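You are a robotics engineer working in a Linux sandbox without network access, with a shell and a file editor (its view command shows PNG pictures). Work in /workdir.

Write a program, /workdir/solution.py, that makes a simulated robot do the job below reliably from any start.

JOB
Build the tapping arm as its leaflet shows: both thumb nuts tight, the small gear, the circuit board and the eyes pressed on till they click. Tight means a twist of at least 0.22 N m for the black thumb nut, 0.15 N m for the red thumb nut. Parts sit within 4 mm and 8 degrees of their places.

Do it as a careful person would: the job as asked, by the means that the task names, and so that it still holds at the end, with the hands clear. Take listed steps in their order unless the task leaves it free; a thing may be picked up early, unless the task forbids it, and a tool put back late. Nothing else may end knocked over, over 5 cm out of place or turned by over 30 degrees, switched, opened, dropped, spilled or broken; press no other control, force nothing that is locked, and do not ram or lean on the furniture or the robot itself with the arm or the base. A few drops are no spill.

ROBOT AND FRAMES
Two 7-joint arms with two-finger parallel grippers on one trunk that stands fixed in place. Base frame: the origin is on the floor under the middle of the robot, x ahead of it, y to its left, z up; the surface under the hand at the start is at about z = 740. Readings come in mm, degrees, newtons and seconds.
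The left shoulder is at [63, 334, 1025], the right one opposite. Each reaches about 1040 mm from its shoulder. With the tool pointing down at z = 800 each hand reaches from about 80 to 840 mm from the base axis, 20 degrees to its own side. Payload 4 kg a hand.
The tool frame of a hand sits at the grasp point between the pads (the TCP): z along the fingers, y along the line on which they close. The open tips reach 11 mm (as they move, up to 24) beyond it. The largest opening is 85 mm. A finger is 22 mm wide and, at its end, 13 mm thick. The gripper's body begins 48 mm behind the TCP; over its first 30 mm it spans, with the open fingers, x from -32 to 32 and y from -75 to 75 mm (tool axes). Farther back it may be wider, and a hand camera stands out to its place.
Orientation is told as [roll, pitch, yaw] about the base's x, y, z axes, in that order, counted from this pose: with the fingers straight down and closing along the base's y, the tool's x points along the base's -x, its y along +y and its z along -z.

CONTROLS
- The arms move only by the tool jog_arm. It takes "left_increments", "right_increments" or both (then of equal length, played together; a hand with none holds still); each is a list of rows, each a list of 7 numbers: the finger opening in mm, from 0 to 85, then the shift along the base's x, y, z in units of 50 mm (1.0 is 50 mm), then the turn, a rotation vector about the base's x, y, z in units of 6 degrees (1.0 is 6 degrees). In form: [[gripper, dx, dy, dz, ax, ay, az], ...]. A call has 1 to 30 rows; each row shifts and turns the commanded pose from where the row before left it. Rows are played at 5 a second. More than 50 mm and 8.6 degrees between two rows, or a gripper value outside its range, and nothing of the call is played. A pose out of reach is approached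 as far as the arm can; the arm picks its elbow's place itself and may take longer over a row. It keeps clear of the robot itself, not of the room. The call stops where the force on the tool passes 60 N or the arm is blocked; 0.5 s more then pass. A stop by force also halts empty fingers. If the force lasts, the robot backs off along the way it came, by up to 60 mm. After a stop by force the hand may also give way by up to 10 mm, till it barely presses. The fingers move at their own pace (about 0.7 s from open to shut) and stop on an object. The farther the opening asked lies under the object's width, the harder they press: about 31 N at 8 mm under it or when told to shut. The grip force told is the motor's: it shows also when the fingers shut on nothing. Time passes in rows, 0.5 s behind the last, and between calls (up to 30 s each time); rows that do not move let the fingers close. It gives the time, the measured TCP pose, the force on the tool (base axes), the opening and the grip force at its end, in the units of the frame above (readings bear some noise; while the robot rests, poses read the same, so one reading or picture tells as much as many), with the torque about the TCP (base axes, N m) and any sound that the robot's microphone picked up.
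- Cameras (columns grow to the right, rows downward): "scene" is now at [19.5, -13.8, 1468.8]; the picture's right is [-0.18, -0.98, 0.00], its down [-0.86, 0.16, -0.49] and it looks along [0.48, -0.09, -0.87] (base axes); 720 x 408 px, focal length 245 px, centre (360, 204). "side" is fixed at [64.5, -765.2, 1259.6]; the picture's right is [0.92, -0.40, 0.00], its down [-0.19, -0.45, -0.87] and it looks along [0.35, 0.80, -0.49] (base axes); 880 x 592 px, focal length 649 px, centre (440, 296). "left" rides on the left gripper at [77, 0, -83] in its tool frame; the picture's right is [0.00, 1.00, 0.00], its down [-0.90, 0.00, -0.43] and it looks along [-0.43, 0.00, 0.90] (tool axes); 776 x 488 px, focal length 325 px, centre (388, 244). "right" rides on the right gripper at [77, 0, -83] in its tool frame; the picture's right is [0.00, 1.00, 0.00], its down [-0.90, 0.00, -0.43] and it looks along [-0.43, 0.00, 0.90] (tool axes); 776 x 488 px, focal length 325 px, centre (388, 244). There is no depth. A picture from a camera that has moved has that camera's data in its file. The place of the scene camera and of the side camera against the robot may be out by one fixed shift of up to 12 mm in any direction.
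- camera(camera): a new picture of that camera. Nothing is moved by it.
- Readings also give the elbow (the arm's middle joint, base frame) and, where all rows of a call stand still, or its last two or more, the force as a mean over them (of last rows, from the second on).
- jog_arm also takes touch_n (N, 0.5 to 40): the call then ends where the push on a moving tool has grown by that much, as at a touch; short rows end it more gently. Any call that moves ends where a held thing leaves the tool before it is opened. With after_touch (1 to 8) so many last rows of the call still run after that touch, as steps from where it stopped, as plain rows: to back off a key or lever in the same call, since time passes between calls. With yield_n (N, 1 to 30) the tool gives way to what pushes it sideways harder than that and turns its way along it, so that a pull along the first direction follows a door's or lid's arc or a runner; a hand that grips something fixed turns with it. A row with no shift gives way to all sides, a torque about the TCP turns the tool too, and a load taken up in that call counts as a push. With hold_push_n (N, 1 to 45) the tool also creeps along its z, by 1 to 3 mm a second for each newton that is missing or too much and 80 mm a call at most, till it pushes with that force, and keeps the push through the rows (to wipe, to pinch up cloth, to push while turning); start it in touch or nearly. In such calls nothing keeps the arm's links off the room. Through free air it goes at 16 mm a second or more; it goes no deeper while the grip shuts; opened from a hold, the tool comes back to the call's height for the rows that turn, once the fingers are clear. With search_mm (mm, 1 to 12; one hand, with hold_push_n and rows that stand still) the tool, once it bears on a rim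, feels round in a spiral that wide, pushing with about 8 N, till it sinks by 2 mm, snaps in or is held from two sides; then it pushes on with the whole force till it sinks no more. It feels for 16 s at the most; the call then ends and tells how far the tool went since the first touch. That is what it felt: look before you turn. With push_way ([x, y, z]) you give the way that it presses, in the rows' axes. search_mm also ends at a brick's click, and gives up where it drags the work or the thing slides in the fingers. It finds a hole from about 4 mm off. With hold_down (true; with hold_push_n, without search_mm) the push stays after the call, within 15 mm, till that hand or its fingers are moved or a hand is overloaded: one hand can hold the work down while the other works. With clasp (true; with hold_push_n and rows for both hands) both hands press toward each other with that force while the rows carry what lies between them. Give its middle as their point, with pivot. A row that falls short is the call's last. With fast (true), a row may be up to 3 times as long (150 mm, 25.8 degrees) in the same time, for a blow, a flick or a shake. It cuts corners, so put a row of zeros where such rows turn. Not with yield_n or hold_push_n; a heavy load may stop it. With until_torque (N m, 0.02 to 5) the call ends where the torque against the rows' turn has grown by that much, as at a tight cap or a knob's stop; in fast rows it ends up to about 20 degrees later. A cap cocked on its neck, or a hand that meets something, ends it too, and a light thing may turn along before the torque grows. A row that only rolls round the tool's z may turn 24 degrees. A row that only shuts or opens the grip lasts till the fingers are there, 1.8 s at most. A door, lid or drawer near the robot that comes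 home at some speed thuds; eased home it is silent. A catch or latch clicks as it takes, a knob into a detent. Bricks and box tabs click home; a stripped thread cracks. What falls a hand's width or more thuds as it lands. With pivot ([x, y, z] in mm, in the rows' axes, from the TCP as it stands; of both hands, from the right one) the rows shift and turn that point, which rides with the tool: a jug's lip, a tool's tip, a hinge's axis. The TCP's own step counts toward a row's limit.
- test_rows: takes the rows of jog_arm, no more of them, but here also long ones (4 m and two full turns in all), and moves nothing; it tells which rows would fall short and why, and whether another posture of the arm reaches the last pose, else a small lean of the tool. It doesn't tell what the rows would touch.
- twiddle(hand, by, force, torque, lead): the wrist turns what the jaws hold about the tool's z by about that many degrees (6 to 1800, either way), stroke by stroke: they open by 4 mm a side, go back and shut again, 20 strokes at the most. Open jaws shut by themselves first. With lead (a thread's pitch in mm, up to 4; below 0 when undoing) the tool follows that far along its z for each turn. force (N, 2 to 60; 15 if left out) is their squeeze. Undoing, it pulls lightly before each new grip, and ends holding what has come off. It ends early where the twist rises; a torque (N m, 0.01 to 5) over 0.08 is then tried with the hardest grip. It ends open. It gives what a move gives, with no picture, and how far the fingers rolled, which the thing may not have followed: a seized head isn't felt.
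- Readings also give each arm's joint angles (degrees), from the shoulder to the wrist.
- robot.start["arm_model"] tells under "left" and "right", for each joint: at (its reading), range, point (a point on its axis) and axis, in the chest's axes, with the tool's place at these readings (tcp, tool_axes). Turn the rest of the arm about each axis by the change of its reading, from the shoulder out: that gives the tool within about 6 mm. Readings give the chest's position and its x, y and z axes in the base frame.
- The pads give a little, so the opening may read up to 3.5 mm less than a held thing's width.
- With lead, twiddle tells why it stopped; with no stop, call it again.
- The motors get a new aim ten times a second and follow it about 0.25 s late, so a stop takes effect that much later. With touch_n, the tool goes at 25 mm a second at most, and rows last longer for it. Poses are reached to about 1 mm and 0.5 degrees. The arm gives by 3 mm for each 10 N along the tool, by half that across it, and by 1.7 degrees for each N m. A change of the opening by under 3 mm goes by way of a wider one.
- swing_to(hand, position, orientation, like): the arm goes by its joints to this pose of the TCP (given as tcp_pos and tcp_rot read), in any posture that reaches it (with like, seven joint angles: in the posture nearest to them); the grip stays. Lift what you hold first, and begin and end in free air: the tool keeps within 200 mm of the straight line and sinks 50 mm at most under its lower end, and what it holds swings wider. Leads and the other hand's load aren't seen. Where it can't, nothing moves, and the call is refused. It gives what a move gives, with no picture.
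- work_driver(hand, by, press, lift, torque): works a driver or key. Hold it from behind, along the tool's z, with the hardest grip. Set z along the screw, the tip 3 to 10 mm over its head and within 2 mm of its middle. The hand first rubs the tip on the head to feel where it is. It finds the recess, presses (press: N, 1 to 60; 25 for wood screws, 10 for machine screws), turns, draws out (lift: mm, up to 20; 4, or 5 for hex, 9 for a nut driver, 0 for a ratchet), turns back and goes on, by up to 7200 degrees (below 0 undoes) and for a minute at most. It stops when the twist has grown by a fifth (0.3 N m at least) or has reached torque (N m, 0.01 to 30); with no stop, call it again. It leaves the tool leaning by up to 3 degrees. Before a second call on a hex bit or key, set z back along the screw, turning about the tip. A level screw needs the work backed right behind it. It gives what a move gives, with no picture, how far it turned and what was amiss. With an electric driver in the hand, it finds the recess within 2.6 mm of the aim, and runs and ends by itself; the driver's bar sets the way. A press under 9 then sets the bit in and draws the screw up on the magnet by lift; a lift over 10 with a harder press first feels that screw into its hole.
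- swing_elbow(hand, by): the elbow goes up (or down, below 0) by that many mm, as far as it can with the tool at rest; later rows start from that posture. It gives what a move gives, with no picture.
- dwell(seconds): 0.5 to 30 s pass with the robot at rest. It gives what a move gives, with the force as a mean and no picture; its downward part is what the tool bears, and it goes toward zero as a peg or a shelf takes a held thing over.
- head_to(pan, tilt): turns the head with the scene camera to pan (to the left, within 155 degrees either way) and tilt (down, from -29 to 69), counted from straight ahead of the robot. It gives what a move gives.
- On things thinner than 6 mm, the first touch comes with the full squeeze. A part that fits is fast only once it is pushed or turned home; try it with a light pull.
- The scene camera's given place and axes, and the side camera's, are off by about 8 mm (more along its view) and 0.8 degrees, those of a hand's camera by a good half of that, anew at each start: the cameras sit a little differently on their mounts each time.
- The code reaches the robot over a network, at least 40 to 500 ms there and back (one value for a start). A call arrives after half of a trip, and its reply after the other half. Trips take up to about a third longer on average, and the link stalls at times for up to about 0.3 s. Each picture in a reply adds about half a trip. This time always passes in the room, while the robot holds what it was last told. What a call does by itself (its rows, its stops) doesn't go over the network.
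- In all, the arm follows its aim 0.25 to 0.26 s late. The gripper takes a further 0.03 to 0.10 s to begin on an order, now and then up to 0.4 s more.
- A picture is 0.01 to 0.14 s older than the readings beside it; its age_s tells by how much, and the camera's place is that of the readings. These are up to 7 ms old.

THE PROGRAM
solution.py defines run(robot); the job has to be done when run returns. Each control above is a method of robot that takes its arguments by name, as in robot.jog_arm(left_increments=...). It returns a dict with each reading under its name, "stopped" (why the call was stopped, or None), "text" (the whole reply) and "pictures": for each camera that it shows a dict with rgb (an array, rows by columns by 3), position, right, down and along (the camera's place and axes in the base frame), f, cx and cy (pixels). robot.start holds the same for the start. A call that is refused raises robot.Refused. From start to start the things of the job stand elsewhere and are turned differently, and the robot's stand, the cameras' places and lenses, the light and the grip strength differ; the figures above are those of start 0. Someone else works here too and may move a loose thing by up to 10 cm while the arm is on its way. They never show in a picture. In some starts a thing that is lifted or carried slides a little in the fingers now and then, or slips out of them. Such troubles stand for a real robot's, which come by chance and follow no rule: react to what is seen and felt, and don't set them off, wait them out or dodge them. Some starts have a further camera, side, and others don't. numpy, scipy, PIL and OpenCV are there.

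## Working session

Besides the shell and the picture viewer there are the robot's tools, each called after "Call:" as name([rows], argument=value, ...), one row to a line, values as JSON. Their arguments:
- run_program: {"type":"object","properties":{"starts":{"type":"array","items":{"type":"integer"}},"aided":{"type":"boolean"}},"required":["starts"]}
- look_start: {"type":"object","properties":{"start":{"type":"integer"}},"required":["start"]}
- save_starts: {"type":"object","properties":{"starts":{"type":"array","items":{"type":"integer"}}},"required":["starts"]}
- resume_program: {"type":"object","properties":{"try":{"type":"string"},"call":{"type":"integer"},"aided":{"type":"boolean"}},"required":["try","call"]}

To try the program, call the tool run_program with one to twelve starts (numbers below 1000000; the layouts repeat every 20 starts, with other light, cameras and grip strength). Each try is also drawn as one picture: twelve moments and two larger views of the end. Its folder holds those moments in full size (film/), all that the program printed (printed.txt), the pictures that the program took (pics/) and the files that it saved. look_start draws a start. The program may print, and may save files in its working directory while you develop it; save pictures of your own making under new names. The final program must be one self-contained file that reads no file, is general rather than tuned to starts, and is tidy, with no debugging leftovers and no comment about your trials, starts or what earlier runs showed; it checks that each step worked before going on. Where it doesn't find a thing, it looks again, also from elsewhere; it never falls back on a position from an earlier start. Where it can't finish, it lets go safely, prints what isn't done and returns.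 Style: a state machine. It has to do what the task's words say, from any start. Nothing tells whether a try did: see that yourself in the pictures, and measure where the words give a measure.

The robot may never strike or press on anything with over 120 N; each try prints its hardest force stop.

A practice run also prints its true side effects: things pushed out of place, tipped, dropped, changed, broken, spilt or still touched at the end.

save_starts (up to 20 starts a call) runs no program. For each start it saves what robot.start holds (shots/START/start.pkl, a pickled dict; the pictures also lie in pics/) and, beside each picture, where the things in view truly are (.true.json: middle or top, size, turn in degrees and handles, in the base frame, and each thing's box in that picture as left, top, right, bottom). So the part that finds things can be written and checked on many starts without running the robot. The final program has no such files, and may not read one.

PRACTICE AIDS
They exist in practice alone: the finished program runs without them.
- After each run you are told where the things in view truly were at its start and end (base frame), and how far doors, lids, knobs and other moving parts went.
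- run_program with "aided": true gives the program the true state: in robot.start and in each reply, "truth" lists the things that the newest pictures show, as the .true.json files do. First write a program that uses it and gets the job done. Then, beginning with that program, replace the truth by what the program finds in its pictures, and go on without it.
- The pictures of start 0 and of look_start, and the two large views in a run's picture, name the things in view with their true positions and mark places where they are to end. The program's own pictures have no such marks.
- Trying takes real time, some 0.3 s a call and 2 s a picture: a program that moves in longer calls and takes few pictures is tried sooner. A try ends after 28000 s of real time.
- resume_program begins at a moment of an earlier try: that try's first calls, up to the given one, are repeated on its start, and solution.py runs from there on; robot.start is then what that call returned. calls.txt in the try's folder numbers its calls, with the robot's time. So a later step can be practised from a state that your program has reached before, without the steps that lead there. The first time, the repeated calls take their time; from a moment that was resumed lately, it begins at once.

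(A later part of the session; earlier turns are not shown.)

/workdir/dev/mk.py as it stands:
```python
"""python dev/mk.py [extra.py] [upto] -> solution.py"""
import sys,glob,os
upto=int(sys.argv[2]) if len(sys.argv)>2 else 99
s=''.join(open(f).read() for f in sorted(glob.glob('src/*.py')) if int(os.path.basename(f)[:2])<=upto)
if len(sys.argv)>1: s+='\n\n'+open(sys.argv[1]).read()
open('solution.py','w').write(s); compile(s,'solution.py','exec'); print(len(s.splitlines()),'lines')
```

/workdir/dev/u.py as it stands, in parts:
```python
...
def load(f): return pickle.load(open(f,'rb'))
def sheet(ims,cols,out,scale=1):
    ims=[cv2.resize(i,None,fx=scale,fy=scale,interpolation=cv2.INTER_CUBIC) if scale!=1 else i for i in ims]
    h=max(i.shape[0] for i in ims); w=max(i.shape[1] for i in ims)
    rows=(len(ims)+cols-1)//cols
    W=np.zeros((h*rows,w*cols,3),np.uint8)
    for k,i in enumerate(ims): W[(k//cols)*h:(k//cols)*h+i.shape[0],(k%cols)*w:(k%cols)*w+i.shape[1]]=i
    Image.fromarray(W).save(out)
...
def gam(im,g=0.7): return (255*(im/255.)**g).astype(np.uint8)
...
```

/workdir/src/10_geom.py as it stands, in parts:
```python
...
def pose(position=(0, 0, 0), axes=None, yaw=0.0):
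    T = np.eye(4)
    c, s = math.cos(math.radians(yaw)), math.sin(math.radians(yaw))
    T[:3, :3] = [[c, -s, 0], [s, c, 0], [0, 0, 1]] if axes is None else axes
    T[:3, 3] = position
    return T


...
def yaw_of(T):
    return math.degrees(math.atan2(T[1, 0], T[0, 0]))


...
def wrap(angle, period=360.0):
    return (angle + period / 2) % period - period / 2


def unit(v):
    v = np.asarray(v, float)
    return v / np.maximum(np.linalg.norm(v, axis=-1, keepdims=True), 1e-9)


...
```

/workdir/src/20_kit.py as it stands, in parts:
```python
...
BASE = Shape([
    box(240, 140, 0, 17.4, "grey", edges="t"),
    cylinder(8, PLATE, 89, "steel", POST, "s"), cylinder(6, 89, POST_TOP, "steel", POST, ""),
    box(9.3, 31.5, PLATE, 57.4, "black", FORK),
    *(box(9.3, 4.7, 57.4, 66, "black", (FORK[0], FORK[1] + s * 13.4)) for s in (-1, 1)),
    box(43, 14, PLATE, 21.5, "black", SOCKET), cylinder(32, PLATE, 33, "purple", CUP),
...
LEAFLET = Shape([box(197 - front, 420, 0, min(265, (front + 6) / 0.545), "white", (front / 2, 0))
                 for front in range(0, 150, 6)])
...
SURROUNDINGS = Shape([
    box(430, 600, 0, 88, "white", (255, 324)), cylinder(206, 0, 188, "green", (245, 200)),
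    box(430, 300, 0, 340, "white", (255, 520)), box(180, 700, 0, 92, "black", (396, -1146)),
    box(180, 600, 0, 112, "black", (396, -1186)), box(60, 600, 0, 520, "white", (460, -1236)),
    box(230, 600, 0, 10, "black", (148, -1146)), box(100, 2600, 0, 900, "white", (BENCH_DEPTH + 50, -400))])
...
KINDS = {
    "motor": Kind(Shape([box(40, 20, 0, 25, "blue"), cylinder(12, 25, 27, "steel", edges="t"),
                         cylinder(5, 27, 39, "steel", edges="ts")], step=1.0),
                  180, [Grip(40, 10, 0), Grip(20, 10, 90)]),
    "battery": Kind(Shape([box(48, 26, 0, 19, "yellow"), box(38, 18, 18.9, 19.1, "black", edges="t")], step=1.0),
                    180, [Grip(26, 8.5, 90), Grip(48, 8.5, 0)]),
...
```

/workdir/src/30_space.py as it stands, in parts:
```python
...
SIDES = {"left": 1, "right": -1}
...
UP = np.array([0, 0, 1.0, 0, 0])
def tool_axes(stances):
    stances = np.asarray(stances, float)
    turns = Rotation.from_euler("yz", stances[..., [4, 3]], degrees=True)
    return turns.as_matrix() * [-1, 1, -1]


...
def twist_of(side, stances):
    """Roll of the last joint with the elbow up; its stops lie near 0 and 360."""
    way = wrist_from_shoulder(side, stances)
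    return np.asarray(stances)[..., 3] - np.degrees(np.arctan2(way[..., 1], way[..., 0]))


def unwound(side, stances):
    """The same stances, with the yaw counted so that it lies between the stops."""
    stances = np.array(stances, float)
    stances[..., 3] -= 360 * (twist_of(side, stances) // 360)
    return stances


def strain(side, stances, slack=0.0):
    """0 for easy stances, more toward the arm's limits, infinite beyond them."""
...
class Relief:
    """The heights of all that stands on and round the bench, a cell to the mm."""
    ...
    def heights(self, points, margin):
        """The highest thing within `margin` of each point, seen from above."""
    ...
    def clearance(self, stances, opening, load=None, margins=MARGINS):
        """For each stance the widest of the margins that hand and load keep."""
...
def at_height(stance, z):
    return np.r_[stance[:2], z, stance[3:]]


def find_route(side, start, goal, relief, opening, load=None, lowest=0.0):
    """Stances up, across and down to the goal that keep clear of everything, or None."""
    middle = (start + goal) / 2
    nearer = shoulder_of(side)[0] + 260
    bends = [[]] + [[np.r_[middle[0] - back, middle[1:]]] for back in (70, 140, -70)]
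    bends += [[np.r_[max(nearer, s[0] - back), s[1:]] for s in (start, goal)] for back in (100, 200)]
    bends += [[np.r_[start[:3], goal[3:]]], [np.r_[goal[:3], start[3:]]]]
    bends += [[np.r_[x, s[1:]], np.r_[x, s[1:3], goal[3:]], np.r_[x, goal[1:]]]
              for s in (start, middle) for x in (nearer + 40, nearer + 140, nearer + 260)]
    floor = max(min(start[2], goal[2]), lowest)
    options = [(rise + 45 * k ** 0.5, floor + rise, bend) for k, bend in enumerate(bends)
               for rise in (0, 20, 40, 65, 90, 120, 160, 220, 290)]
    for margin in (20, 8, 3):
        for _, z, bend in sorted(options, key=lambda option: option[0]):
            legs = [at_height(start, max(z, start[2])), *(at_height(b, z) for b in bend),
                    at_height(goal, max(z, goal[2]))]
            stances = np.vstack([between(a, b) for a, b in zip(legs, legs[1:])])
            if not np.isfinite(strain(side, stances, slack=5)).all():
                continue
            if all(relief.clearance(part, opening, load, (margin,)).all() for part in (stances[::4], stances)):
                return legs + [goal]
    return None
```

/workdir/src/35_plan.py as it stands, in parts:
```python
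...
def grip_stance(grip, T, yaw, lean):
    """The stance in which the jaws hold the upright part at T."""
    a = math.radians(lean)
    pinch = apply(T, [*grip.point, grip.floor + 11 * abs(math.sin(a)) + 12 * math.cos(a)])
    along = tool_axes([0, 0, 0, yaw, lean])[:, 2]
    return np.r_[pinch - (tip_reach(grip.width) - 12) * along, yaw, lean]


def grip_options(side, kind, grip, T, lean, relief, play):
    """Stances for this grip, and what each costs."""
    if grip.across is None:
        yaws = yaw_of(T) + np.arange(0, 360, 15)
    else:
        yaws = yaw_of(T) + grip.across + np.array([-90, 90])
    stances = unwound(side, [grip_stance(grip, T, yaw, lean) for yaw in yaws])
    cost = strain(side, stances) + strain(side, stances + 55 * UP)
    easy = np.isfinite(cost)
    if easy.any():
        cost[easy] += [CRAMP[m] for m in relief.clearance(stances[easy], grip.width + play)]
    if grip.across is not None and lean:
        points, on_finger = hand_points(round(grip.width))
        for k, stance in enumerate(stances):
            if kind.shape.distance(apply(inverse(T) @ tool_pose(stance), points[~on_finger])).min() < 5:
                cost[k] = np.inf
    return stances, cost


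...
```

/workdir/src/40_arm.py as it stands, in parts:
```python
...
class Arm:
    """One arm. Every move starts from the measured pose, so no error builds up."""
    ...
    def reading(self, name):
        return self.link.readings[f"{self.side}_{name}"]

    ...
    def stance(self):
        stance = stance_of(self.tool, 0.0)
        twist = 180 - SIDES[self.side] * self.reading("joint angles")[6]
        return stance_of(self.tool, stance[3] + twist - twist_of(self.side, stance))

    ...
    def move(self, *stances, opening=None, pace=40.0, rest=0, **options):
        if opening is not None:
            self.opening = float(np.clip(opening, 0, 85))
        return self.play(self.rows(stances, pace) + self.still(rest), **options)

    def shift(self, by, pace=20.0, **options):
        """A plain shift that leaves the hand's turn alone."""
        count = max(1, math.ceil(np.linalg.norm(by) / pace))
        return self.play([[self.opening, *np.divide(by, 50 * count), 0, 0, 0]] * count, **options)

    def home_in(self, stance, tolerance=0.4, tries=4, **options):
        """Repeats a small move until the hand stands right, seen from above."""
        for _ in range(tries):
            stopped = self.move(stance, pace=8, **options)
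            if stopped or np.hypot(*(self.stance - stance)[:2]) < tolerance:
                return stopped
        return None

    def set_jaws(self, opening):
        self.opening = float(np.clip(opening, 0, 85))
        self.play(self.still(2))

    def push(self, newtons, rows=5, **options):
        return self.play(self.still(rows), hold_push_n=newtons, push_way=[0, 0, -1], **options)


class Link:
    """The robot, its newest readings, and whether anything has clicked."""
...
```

```bash
cd /workdir
grep -n camera runs/008_start13/calls.txt | tail -5
cat > dev/xh.py <<'E'
import pickle,re
NAMES={'arm base':'base','blue motor':'motor','yellow battery':'battery','orange spacer':'spacer','big white gear':'big gear','teal upper arm':'upper arm','brass ring':'ring','white forearm':'forearm','purple tapper':'tapper','small red gear':'small gear','green circuit board':'board','black thumb nut':'black nut','red thumb nut':'red nut','googly eye':'eye'}
_c=Link.call
def call(self,control,**k):
    r=_c(self,control,**k)
    x=[l[:330] for l in r['text'].splitlines() if not l.startswith(('left_','right_','chest','head p','clock','taken','truth')) and 'joints allow' not in l]
    x=['TOUCH' if 'changed by as much' in l else l for l in x]
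    if x: print('   >>',control,'|'.join(x))
    return r
Link.call=call
np.set_printoptions(precision=1,suppress=True,linewidth=200)
def tr(L):
    P={};e=0
    for t in L:
        n=NAMES.get(t['name'],t['name'].split()[-1])
        if n=='eye': e+=1; n=f'eye {e}'
        P[n]=pose((*t['centre'][:2],t['foot_top_z'][0]),yaw=t['yaw'])
    return P
def show(a,t,z=0): print(t,a.link.readings['clock'],a.stance-z,'F',np.array(a.reading('ft_force')),'Tz',a.reading('torque')[2],'w',a.width)
def pic(a,name,*want):
    r=a.link.robot.camera(camera=a.side); pickle.dump(dict(pic=r['pictures'][a.side],tool=a.tool,width=a.width,truth=r.get('truth')),open(name.replace(' ','_')+'.pkl','wb'))
    if want: print('  truth',[(NAMES[x['name']],x['centre'][:2],x['foot_top_z'],x['yaw'],x['tilt']) for x in r['truth'] if NAMES.get(x['name']) in want])
    return r['truth']
E
cat > dev/x3b.py <<'E'
def run(robot):
    L=Link(robot); L.call('dwell',seconds=0.5) if 'left_width' not in robot.start else None
E
cat > dev/x3b.py <<'E'
def run(robot):
    L=Link(robot); L.call('dwell',seconds=0.5); A={s:Arm(L,s) for s in SIDES}
    l,a=A['left'],A['right']
    l.move(at_height(l.stance,1000),unwound('left',[260,620,1080,100,0]))
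    def fetch(n,xy,z0,yaw,to,toyaw,entry):
        g=KINDS[n].grips[0]; pick=unwound('right',grip_stance(g,pose((*xy,z0)),yaw,0)); 
        a.move(at_height(a.stance,1000),at_height(pick,1000),pick+12*UP,opening=g.width+12); a.home_in(pick+5*UP); a.move(pick,pace=3,touch_n=5); a.set_jaws(0)
        place=unwound('right',grip_stance(g,pose(to),toyaw,0))
        a.move(at_height(a.stance,960),at_height(place,960),place+(entry+12)*UP,rest=1); pic(a,n+'_over'); a.home_in(place+(entry+4)*UP)
        a.shift([0,0,-entry-8],pace=1.5,touch_n=3); show(a,'touch',place); return place
    place=fetch('black nut',(469,-441),740,-90,(556.2,82.2,819),-120,13)
    pic(a,'bn1','black nut','base')
    a.push(6,search_mm=3); show(a,'search',place); pic(a,'bn2','black nut','base')
    for k in range(8):
        L.call('twiddle',hand='right',by=360,torque=0.3,lead=1.5); show(a,'twiddled',place); pic(a,'bn3','black nut','base')
        if k>=2 and L.readings.get('fingers rolled',360)<200: break
E
cat dev/xh.py dev/x3b.py > dev/x3.py; python dev/mk.py dev/x3.py 40
```

```text
159:159 287.0 s camera
164:164 293.2 s camera
167:167 306.1 s camera
176:176 323.2 s camera
183:183 392.6 s camera
647 lines
```

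Call:
resume_program(try="008_start13", call=164, aided=true)

```text
start 13: the program ran to its end; ended at 549 s after 34 calls; force stops 0; side effects: none; picture: runs/009_start13/film.png
truly, at the start (base frame, mm): arm base middle [542.0, 16.0, 786.0], turned -86.0 degrees; blue motor middle [430.0, 191.0, 759.0], turned -93.0 degrees; yellow battery middle [588.0, 289.0, 749.0], turned 108.0 degrees; orange spacer middle [608.0, 234.0, 754.0], turned -9.0 degrees; big white gear middle [490.0, 273.0, 745.0], turned -110.0 degrees; teal upper arm middle [652.0, -350.0, 759.0], turned 170.0 degrees; brass ring middle [384.0, 128.0, 744.0], turned 52.0 degrees; white forearm middle [421.0, -203.0, 750.0], turned -108.0 degrees; purple tapper middle [505.0, -340.0, 790.0], turned -90.0 degrees; small red gear middle [396.0, 245.0, 746.0], turned 126.0 degrees; green circuit board middle [408.0, 46.0, 746.0], turned 116.0 degrees; black thumb nut middle [469.0, -441.0, 747.0], turned -61.0 degrees; red thumb nut middle [513.0, -283.0, 746.0], turned -168.0 degrees; googly eye middle [716.0, -281.0, 747.0], turned -36.0 degrees; googly eye middle [565.0, -180.0, 747.0], turned -7.0 degrees; leaflet middle [742.0, -10.0, 873.0], turned -90.0 degrees
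truly, at the end (base frame, mm): arm base middle [539.0, 16.0, 786.0], turned -86.0 degrees; blue motor middle [517.0, 80.0, 777.0], turned -86.0 degrees; yellow battery middle [501.0, 1.0, 767.0], turned 94.0 degrees; orange spacer middle [554.0, 82.0, 772.0], turned -18.0 degrees; big white gear middle [554.0, 82.0, 792.0], turned -116.0 degrees; teal upper arm middle [558.0, 28.0, 816.0], turned -86.0 degrees; brass ring middle [555.0, 82.0, 815.0], turned 43.0 degrees; white forearm middle [421.0, -203.0, 750.0], turned -108.0 degrees; purple tapper middle [505.0, -340.0, 790.0], turned -90.0 degrees; small red gear middle [516.0, 80.0, 792.0], turned 124.0 degrees; green circuit board middle [592.0, -60.0, 764.0], turned 94.0 degrees; black thumb nut middle [554.0, 82.0, 827.0], turned -109.0 degrees; red thumb nut middle [513.0, -283.0, 746.0], turned -168.0 degrees; googly eye middle [716.0, -281.0, 747.0], turned -36.0 degrees; googly eye middle [565.0, -180.0, 747.0], turned -7.0 degrees; leaflet middle [742.0, -10.0, 873.0], turned -90.0 degrees
   >> jog_arm TOUCH
touch 323.7 [-0.3  0.7  8.4  0.   0.1] F [ 0.1 -0.2  0.4] Tz 0.03 w 33.8
  truth [('base', [540.0, 17.0], [740.0, 831.0], -86.0, 0), ('black nut', [556.0, 83.0], [827.0, 841.0], -91.0, 0)]
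   >> jog_arm the right tool went since the first touch: [-2.2, -0.9, -0.1]|stopped in row 5 (right hand): it sank and bears again, or is held from two sides; the commanded pose is now the measured one
search 335.0 [-2.4  0.   8.4 -1.1  0.5] F [-0.7 -0.4  0.1] Tz -0.02 w 33.8
  truth [('base', [539.0, 16.0], [740.0, 831.0], -86.0, 0), ('black nut', [554.0, 82.0], [827.0, 841.0], -92.0, 0)]
   >> twiddle fingers rolled: 360.0|strokes: 3
twiddled 358.9 [  -2.8   -1.1    7.  -181.2   -0.9] F [0.6 0.1 0.3] Tz 0.02 w 50.8
  truth [('base', [539.0, 16.0], [740.0, 831.0], -86.0, 0), ('black nut', [554.0, 82.0], [826.0, 840.0], -92.0, 0)]
   >> twiddle fingers rolled: 360.0|strokes: 3
twiddled 392.2 [  -2.7   -0.6    6.5 -181.1   -0.8] F [ 0.6  0.1 -0.4] Tz 0.0 w 50.8
  truth [('base', [539.0, 16.0], [740.0, 831.0], -86.0, 0), ('black nut', [554.0, 82.0], [825.0, 839.0], -92.0, 0)]
   >> twiddle fingers rolled: 360.0|strokes: 3
twiddled 425.2 [  -2.8   -0.7    5.7 -181.3   -0.8] F [-0.2  1.3 -0.9] Tz -0.02 w 50.8
  truth [('base', [539.0, 16.0], [740.0, 831.0], -86.0, 0), ('black nut', [554.0, 82.0], [824.0, 838.0], -92.0, 0)]
   >> twiddle fingers rolled: 360.0|strokes: 3
twiddled 458.5 [  -2.7   -0.3    4.4 -181.5   -0.9] F [ 0.4 -0.4 -0.2] Tz -0.01 w 50.8
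  truth [('base', [539.0, 16.0], [740.0, 831.0], -86.0, 0), ('black nut', [554.0, 82.0], [822.0, 836.0], -92.0, 0)]
   >> twiddle fingers rolled: 360.0|strokes: 3
twiddled 491.7 [  -2.4    0.3    3.7 -181.4   -0.6] F [ 1.1  0.3 -0.7] Tz 0.01 w 50.8
  truth [('base', [539.0, 16.0], [740.0, 831.0], -86.0, 0), ('black nut', [554.0, 82.0], [821.0, 835.0], -92.0, 0)]
   >> twiddle fingers rolled: 360.0|strokes: 3
twiddled 524.9 [  -1.3    0.3    2.6 -181.4   -0.4] F [-0.5 -0.7 -0.1] Tz -0.03 w 50.8
  truth [('base', [539.0, 16.0], [740.0, 831.0], -86.0, 0), ('black nut', [554.0, 82.0], [820.0, 834.0], -91.0, 0)]
   >> twiddle fingers rolled: 2.0|strokes: 2|stopped: the twist at the wrist rose to the torque asked for
twiddled 547.9 [ -1.4   0.1   2.8 -20.    0.8] F [ 0.7  0.1 -0.2] Tz 0.01 w 50.8
  truth [('base', [539.0, 16.0], [740.0, 831.0], -86.0, 0), ('black nut', [554.0, 82.0], [820.0, 834.0], -109.0, 0)]
```

```bash
cd /workdir
tail -1 runs/009_start13/calls.txt
cat > dev/x4b.py <<'E'
def run(robot):
    L=Link(robot); L.call('dwell',seconds=0.5); a=Arm(L,'right')
    a.shift([0,0,80]); a.move(unwound('right',[450,-100,950,-90,0]),rest=1); P=tr(pic(a,'ov'))
    def fetch(n,T,tgt,entry,yaw=None,toyaw=None,lean=0):
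        g=KINDS[n].grips[0]
        if yaw is None: yaw,toyaw=yaw_of(T),yaw_of(tgt)
        pick=unwound('right',grip_stance(g,T,yaw,lean)); 
        a.move(at_height(a.stance,940),at_height(pick,940),pick+12*UP,opening=g.width+12); a.home_in(pick+5*UP); a.move(pick,pace=3,touch_n=5); a.set_jaws(0); show(a,n+' picked',pick)
        place=unwound('right',grip_stance(g,tgt,toyaw,lean)); z=max(930,place[2]+entry+15)
        a.move(at_height(a.stance,z),at_height(place,z),place+(entry+12)*UP,rest=1); pic(a,n+'_over'); a.home_in(place+(entry+4)*UP)
        a.shift([0,0,-entry-8],pace=1.5,touch_n=3); show(a,'touch',place); return place
    def leave(n,w,*want):
        a.set_jaws(w+8); a.shift([0,0,50]); return tr(pic(a,n+'_after',*want))
    teal=pose((558.2,27.6,797.3),yaw=-86)
    tgt=teal@pose((55,0,13),yaw=-53.13)@pose((37.5,0,0))
    place=fetch('forearm',pose((421,-203,740),yaw=-108),tgt,25)
    if a.stance[2]-place[2]>4:
        a.push(6,search_mm=3); show(a,'search',place); a.shift([0,0,place[2]-3-a.stance[2]],pace=1.5,touch_n=3); show(a,'touch',place)
    P=leave('forearm',20,'forearm','base','upper arm'); print(tgt[:3,3],yaw_of(tgt))
    F=tgt; t=F@pose((37.5,0,0)); t[2,3]=758
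    place=fetch('tapper',pose((505,-340,745)),t,68,-90,-90)
    if a.stance[2]-place[2]>4:
        a.push(4,search_mm=3); show(a,'search',place); a.shift([0,0,place[2]-3-a.stance[2]],pace=1.5,touch_n=3); show(a,'touch',place)
    P=leave('tapper',16,'forearm','base','tapper')
    place=fetch('red nut',pose((513,-283,740)),teal@pose((55,0,27)),12,-90,-120)
    for k in range(6):
        L.call('twiddle',hand='right',by=720,torque=0.21,lead=1.0); show(a,'twiddled',place); pic(a,'rn3','red nut','base','forearm')
        if L.readings['stopped']: break
    P=leave('red nut',34,'forearm','base','tapper'); 
    a.move(unwound('right',[*a.stance[:3],-100,0]))
    F=P['forearm']; F[2,3]=810.3
    for xy,s in (((565,-180),1),((716,-281),-1)):
        place=fetch('eye',pose((*xy,740)),F@pose((7.5,17*s,13)),8,-90 if s>0 else -120,yaw_of(F)+(0 if s>0 else 0))
        for f in (5,8,11,14,18,22,26):
            a.push(f,rows=4,yield_n=3); show(a,f'push {f}',place)
            if 'snap' in L.readings['text']: break
        a.push(1,rows=5); show(a,'unload',place)
        leave(f'eye{s}',17,'eye','forearm','base')
    a.shift([0,0,40]); pic(a,'end','eye','forearm','base','tapper','small gear','red nut','black nut')
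E
cat dev/xh.py dev/x4b.py > dev/x4.py; python dev/mk.py dev/x4.py 40
```

```text
198 548.3 s camera
670 lines
```

Call:
resume_program(try="009_start13", call=198, aided=true)

```text
start 13: the program ran to its end; ended at 952 s after 111 calls; force stops 1, the hardest at 64 N; side effects: none; picture: runs/010_start13/film.png
truly, at the start (base frame, mm): arm base middle [542.0, 16.0, 786.0], turned -86.0 degrees; blue motor middle [430.0, 191.0, 759.0], turned -93.0 degrees; yellow battery middle [588.0, 289.0, 749.0], turned 108.0 degrees; orange spacer middle [608.0, 234.0, 754.0], turned -9.0 degrees; big white gear middle [490.0, 273.0, 745.0], turned -110.0 degrees; teal upper arm middle [652.0, -350.0, 759.0], turned 170.0 degrees; brass ring middle [384.0, 128.0, 744.0], turned 52.0 degrees; white forearm middle [421.0, -203.0, 750.0], turned -108.0 degrees; purple tapper middle [505.0, -340.0, 790.0], turned -90.0 degrees; small red gear middle [396.0, 245.0, 746.0], turned 126.0 degrees; green circuit board middle [408.0, 46.0, 746.0], turned 116.0 degrees; black thumb nut middle [469.0, -441.0, 747.0], turned -61.0 degrees; red thumb nut middle [513.0, -283.0, 746.0], turned -168.0 degrees; googly eye middle [716.0, -281.0, 747.0], turned -36.0 degrees; googly eye middle [565.0, -180.0, 747.0], turned -7.0 degrees; leaflet middle [742.0, -10.0, 873.0], turned -90.0 degrees
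truly, at the end (base frame, mm): arm base middle [540.0, 16.0, 786.0], turned -86.0 degrees; blue motor middle [517.0, 80.0, 777.0], turned -86.0 degrees; yellow battery middle [501.0, 1.0, 767.0], turned 94.0 degrees; orange spacer middle [555.0, 82.0, 772.0], turned -19.0 degrees; big white gear middle [555.0, 82.0, 792.0], turned -116.0 degrees; teal upper arm middle [559.0, 28.0, 816.0], turned -86.0 degrees; brass ring middle [555.0, 82.0, 815.0], turned 42.0 degrees; white forearm middle [534.0, -51.0, 821.0], turned -139.0 degrees; purple tapper middle [506.0, -75.0, 804.0], turned -90.0 degrees; small red gear middle [517.0, 80.0, 792.0], turned 124.0 degrees; green circuit board middle [592.0, -61.0, 764.0], turned 94.0 degrees; black thumb nut middle [555.0, 82.0, 827.0], turned -113.0 degrees; red thumb nut middle [562.0, -27.0, 831.0], turned -57.0 degrees; googly eye middle [716.0, -281.0, 747.0], turned -36.0 degrees; googly eye middle [539.0, -69.0, 832.0], turned -57.0 degrees; leaflet middle [742.0, 18.0, 873.0], turned -90.0 degrees
d in row 6 (right hand): the force on the tool passed its limit at 64 N (the readings are from after the stop); the commanded pose is now the measured one
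   >> jog_arm stops so far: 1, the hardest at 64 N
   >> jog_arm stops so far: 1, the hardest at 64 N
eye picked 918.7 [ 3.  -2.6 11.8 -1.3 -2.4] F [ 0.5 -0.7  0.4] Tz -0.01 w 0.0
   >> jog_arm stops so far: 1, the hardest at 64 N
   >> jog_arm stops so far: 1, the hardest at 64 N
   >> jog_arm stops so far: 1, the hardest at 64 N
   >> jog_arm stops so far: 1, the hardest at 64 N
   >> jog_arm stops so far: 1, the hardest at 64 N
   >> jog_arm stops so far: 1, the hardest at 64 N|TOUCH
touch 932.2 [0.3 0.3 4.5 0.  0.3] F [ 0.7 -0.5  0. ] Tz -0.01 w 0.0
   >> jog_arm stops so far: 1, the hardest at 64 N
push 5 933.9 [0.4 0.4 4.3 0.  0.3] F [-2.  -1.3  4.2] Tz -0.01 w 0.0
   >> jog_arm stops so far: 1, the hardest at 64 N
push 8 935.6 [0.4 0.4 4.2 0.  0.4] F [-2.3 -1.6  8. ] Tz 0.0 w 0.0
   >> jog_arm stops so far: 1, the hardest at 64 N
push 11 937.3 [ 0.3  0.4  4.1 -0.   0.5] F [-1.8 -1.9 11.7] Tz 0.0 w 0.0
   >> jog_arm stops so far: 1, the hardest at 64 N
push 14 939.0 [0.3 0.4 4.  0.  0.6] F [-3.4 -2.3 14.5] Tz -0.03 w 0.0
   >> jog_arm stops so far: 1, the hardest at 64 N
push 18 940.8 [0.2 0.3 4.  0.  0.9] F [-1.4 -0.8 16.8] Tz -0.02 w 0.0
   >> jog_arm stops so far: 1, the hardest at 64 N
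push 22 942.5 [0.1 0.1 3.9 0.  0.9] F [-1.7 -1.7 22.8] Tz 0.01 w 0.0
   >> jog_arm stops so far: 1, the hardest at 64 N
push 26 944.2 [ 0.  -0.   3.9 -0.   1.2] F [-2.5 -2.2 26.2] Tz -0.01 w 0.0
   >> jog_arm stops so far: 1, the hardest at 64 N
unload 946.1 [-2.4 -1.6  4.6  0.   0.4] F [1.3 0.8 2.5] Tz 0.01 w 0.0
   >> jog_arm stops so far: 1, the hardest at 64 N
   >> jog_arm stops so far: 1, the hardest at 64 N
  truth [('base', [540.0, 16.0], [740.0, 831.0], -86.0, 0), ('forearm', [534.0, -51.0], [811.0, 831.0], -139.0, 0), ('eye', [716.0, -281.0], [740.0, 754.0], -36.0, 0), ('eye', [539.0, -69.0], [825.0, 839.0], -57.0, 0)]
   >> jog_arm stops so far: 1, the hardest at 64 N
  truth [('base', [540.0, 16.0], [740.0, 831.0], -86.0, 0), ('forearm', [534.0, -51.0], [811.0, 831.0], -139.0, 0), ('tapper', [506.0, -75.0], [759.0, 849.0], -90.0, 0), ('small gear', [517.0, 80.0], [786.0, 799.0], 124.0, 0), ('black nut', [555.0, 82.0], [820.0, 834.0], -113.0, 0), ('red nut', [562.0, -27.0], [825.0, 837.0], -57.0, 0), ('eye', [716.0, -281.0], [740.0, 754.0], -36.0, 0), ('eye', [539.0, -69.0], [825.0, 839.0], -57.0, 0)]
```

```bash
cd /workdir; sed -i "s/and 'joints allow' not in l\]/and 'joints allow' not in l and 'stops so far' not in l]/" dev/xh.py; grep -v 'stops so far' runs/010_start13/printed.txt | sed '/eye picked 918/,$d' | cut -c1-260
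cat > /tmp/a.py <<'E'
import sys; sys.path.insert(0,'dev')
from u import *
ims=[gam(load(f'runs/010_start13/{n}.pkl')['pic']['rgb'][100:488,188:588][::-1,::-1]) for n in ['forearm_over','forearm_after','tapper_over','tapper_after','red_nut_over','red_nut_after','eye1_after','end']]
sheet(ims,4,'dev/t.png')
E
python /tmp/a.py
```

```text
forearm picked 571.0 [-0.6 -0.4  0.4  0.3  0.1] F [ 0.  -0.1 -0.3] Tz -0.03 w 19.9
   >> jog_arm TOUCH
touch 584.9 [ 0.3 -0.3 12.8 -0.1 -0.1] F [-0.5  0.5  0. ] Tz 0.02 w 19.9
   >> jog_arm the right tool went since the first touch: [-1.1, 0.2, -12.1]|stopped in row 5 (right hand): it sank and bears again, or is held from two sides; the commanded pose is now the measured one
search 590.3 [-0.9  0.   0.6 -0.5  0.8] F [ 1.  -0.1  1. ] Tz 0.01 w 19.9
   >> jog_arm TOUCH
touch 591.9 [-0.9 -0.1  0.7 -0.5  0.8] F [-0.2 -0.6  1.3] Tz -0.01 w 19.9
  truth [('base', [539.0, 16.0], [740.0, 831.0], -86.0, 0), ('upper arm', [559.0, 28.0], [797.0, 835.0], -86.0, 0), ('forearm', [533.0, -51.0], [806.0, 833.0], -140.0, 4)]
[533.7 -51.8 810.3] -139.13000000000002
tapper picked 604.8 [-0.7  0.3 -0.1  0.2  0. ] F [0.7 0.1 0.4] Tz 0.01 w 16.1
   >> jog_arm TOUCH
touch 626.5 [-0.1 -0.1  0.2 -0.2  0. ] F [1.3 1.  0.8] Tz 0.02 w 16.1
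  truth [('base', [539.0, 16.0], [740.0, 831.0], -86.0, 0), ('forearm', [534.0, -51.0], [806.0, 833.0], -139.0, 4), ('tapper', [506.0, -76.0], [758.0, 848.0], -91.0, 0)]
red nut picked 640.0 [-0.9  1.   1.1  0.3  0.1] F [-0.1  0.2 -0.2] Tz -0.01 w 25.2
   >> jog_arm TOUCH
touch 653.0 [-0.  -0.8 11.7  0.1 -0.1] F [ 0.2 -1.2  0.4] Tz 0.03 w 25.2
   >> twiddle fingers rolled: 720.0|strokes: 5
twiddled 701.6 [  -0.1    0.3   10.  -180.2   -0.3] F [-0.7  0.2  0.5] Tz -0.02 w 37.7
  truth [('base', [540.0, 16.0], [740.0, 831.0], -86.0, 0), ('forearm', [534.0, -51.0], [806.0, 833.0], -139.0, 4), ('red nut', [562.0, -27.0], [829.0, 841.0], 165.0, 0)]
   >> twiddle fingers rolled: 720.0|strokes: 5
twiddled 760.9 [   0.3    0.4    8.6 -180.5    0.1] F [-0.5  0.8  0.5] Tz 0.0 w 37.7
  truth [('base', [540.0, 16.0], [740.0, 831.0], -86.0, 0), ('forearm', [534.0, -51.0], [806.0, 833.0], -139.0, 4), ('red nut', [562.0, -27.0], [827.0, 839.0], 165.0, 0)]
   >> twiddle fingers rolled: 720.0|strokes: 5
twiddled 818.9 [  -0.    -0.     7.2 -180.6    0.6] F [ 0.6 -0.5  1.1] Tz 0.01 w 37.7
  truth [('base', [540.0, 16.0], [740.0, 831.0], -86.0, 0), ('forearm', [534.0, -51.0], [809.0, 831.0], -139.0, 1), ('red nut', [562.0, -27.0], [825.0, 837.0], 165.0, 0)]
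   >> twiddle fingers rolled: 210.0|strokes: 4|stopped: the twist at the wrist rose to the torque asked for
twiddled 855.3 [  0.2   1.    7.  -41.1  -0.3] F [ 0.4 -0.7  0.5] Tz 0.0 w 37.7
  truth [('base', [540.0, 16.0], [740.0, 831.0], -86.0, 0), ('forearm', [534.0, -51.0], [811.0, 831.0], -139.0, 0), ('red nut', [562.0, -27.0], [825.0, 837.0], -57.0, 0)]
  truth [('base', [540.0, 16.0], [740.0, 831.0], -86.0, 0), ('forearm', [534.0, -51.0], [811.0, 831.0], -139.0, 0), ('tapper', [506.0, -75.0], [759.0, 849.0], -90.0, 0)]
eye picked 874.1 [ 0.1  0.1 -0.6  0.2  0.1] F [0.4 0.1 0.2] Tz 0.0 w 16.9
   >> jog_arm heard: snap|TOUCH
touch 887.6 [ 0.1  0.2  1.  -0.4  0. ] F [-0.1 -0.7 -0.7] Tz 0.02 w 16.9
push 5 889.2 [ 0.1  0.1  0.9 -0.3  0.1] F [-1.9  0.2  3.8] Tz -0.03 w 16.9
push 8 891.0 [ 0.1  0.1  0.9 -0.3  0.2] F [-2.3  0.2  9.3] Tz 0.01 w 16.9
push 11 892.7 [ 0.1  0.1  0.9 -0.3  0.3] F [-2.5  0.  10.1] Tz -0.01 w 16.9
push 14 894.4 [ 0.1  0.1  0.9 -0.3  0.3] F [-3.  -1.4 13.8] Tz 0.02 w 16.9
push 18 896.1 [ 0.   0.1  0.8 -0.3  0.6] F [-2.3 -1.4 16.9] Tz 0.0 w 16.9
push 22 897.8 [ 0.  -0.   0.7 -0.3  0.8] F [-2.8 -1.1 22. ] Tz -0.02 w 16.9
push 26 899.5 [ 0.3 -0.1 -1.  -0.2  0.9] F [-3.  -0.2 24.9] Tz 0.07 w 16.9
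unload 901.4 [ 0.2 -0.  -0.9 -0.2  0.8] F [4.1 4.6 0.2] Tz 0.05 w 16.9
  truth [('base', [540.0, 16.0], [740.0, 831.0], -86.0, 0), ('forearm', [534.0, -51.0], [811.0, 831.0], -139.0, 0), ('eye', [716.0, -281.0], [740.0, 754.0], -36.0, 0), ('eye', [539.0, -69.0], [825.0, 839.0], -57.0, 0)]
```

View /workdir/dev/t.png

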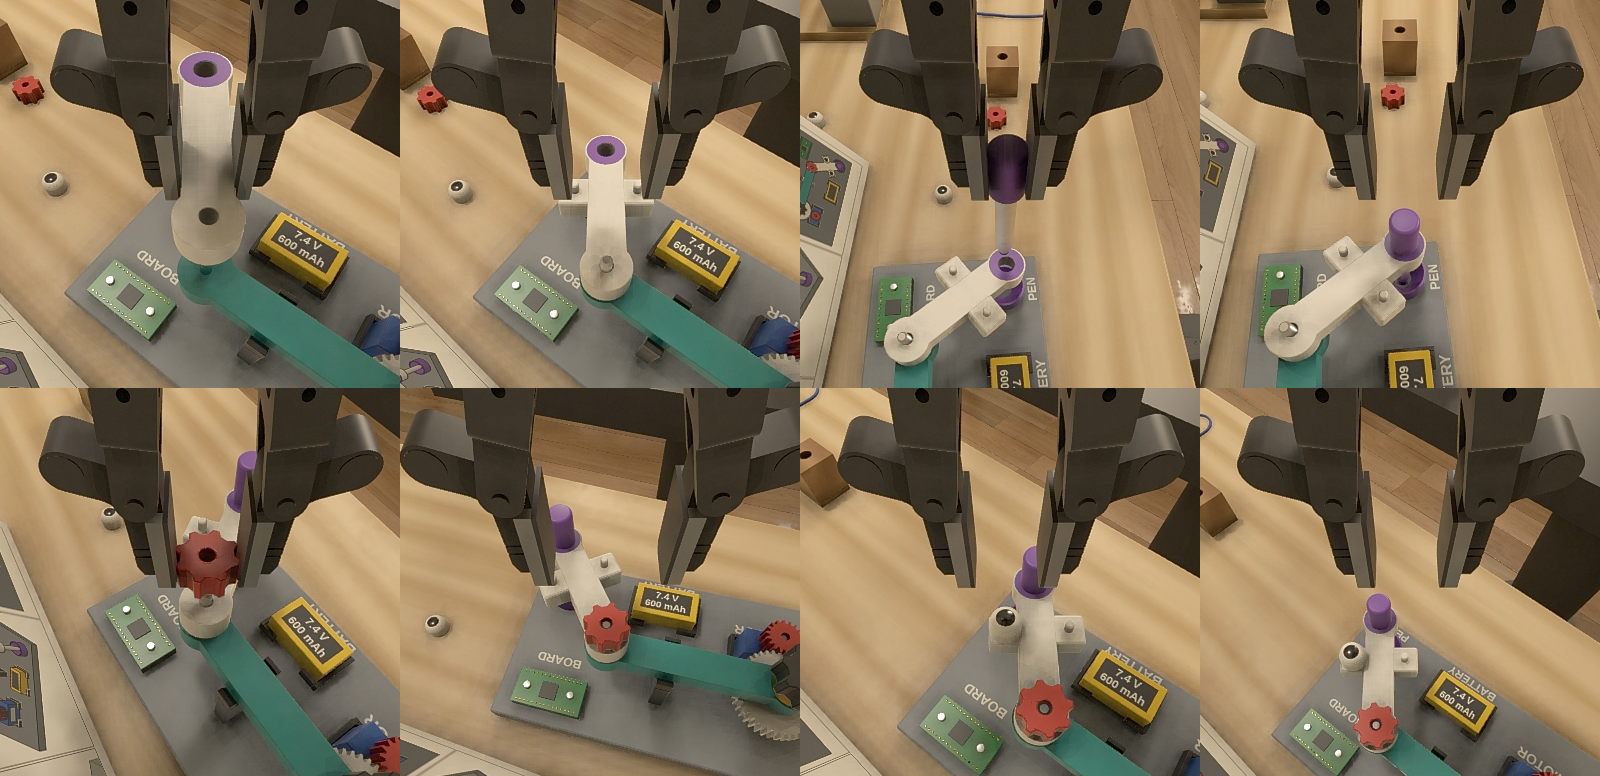

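```bash
cd /workdir
cat >> src/35_plan.py <<'E'


# --------------------------------------------------------------------------
# Choosing where to look from
# --------------------------------------------------------------------------

LENS = np.array([77.0, 0, -83])
SIGHT = unit([-0.3, 0, 0.95])


def viewpoints(side, target, distance, relief):
    """Stances from which the hand's camera sees the target from that far, the best first."""
    stances = np.array([(0, 0, 0, yaw, lean) for yaw in range(0, 360, 20)
                        for lean in (-30, -18, -6, 6, 18, 30, 42)], float)
    axes = tool_axes(stances)
    stances[:, :3] = target - axes @ (LENS + distance * SIGHT)
    stances = unwound(side, stances)
    cost = strain(side, stances) + np.abs(stances[:, 4] - 10) / 25
    ray = target - np.arange(50, distance, 10)[:, None] * (axes @ SIGHT)[:, None]
    easy = np.isfinite(cost) & (relief.heights(ray, 3) < ray[..., 2]).all(1)
    easy[easy] = relief.clearance(stances[easy], 85, margins=(20,)) > 0
    return stances[easy][np.argsort(cost[easy])]
E
python - <<'E'
s=open('/workdir/src/30_space.py').read()
s=s.replace('''            if not np.isfinite(strain(side, stances, slack=5)).all():
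                continue
''','''            if not np.isfinite(strain(side, stances, slack)).all():
                continue
''')
s=s.replace('''    floor = max(min(start[2], goal[2]), lowest)
''','''    floor = max(min(start[2], goal[2]), lowest)
    slack = next((s for s in (5, 10, 20) if np.isfinite(strain(side, start, s - 2))), 40)
''')
s=s.replace("    if easy.any():\n","    if easy.any():\n")
open('/workdir/src/30_space.py','w').write(s)
E
cat > dev/x5b.py <<'E'
def run(robot):
    P=tr(robot.start['truth']); L=Link(robot); A={s:Arm(L,s) for s in SIDES}
    park={'left':unwound('left',[260,620,1100,100,0]),'right':unwound('right',[260,-620,1100,-100,0])}
    for s,a in A.items():
        a.move(at_height(a.stance,1130))
        g=unwound(s,[370,SIDES[s]*330,1130,SIDES[s]*70,0])
        L.call('swing_to',hand=s,position=list(g[:3]),orientation=[0,0,float(wrap(g[3]))],like=[0,0,0,90,0,90,110])
        a.move(park[s])
    r=robot.camera(camera='scene'); pickle.dump(dict(pic=r['pictures']['scene'],truth=r['truth']),open('scene.pkl','wb')); P.update(tr(r['truth']))
    Tx,Ty=np.round(P['tapper'][:2,3]); C=np.array([Tx-150,Ty+710,740])
    lf=[P['leaflet']] if 'leaflet' in P else [pose((Tx+237-40,Ty+330+d,740),yaw=-90) for d in (-40,40)]
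    R=Relief([(SURROUNDINGS,pose(C)),(BASE,P['base']),(KINDS['tapper'].shape,P['tapper'])]+[(LEAFLET,l@pose(yaw=90)) for l in lf])
    B=P['base'][:3,3]+[0,0,25]
    for s,a in A.items():
        V=viewpoints(s,B,270,R); tw=twist_of(s,V); shots=[]
        for t in ((60,120,180,240,300) if s=='left' else (300,240,180,120,60)):
            m=np.abs(tw-t)<30
            if m.any(): shots.append((f'{s}_base_{t}',V[m][0]))
        for k,dx in enumerate((110,330)):
            V=viewpoints(s,C+[dx,-130 if s=='left' else -680,0],330,R)
            if len(V): shots.append((f'{s}_side_{k}',V[0]))
        for n,v in shots:
            rt=find_route(s,a.stance,v,R,85)
            if rt is None: print('noroute',n); continue
            if a.move(*rt,rest=1): break
            pic(a,n)
        a.move(*find_route(s,a.stance,park[s],R,85)); print(s,len(shots),a.reading('joint angles'))
E
cat dev/xh.py dev/x5b.py > dev/x5.py; python dev/mk.py dev/x5.py 40
```

```text
681 lines
```

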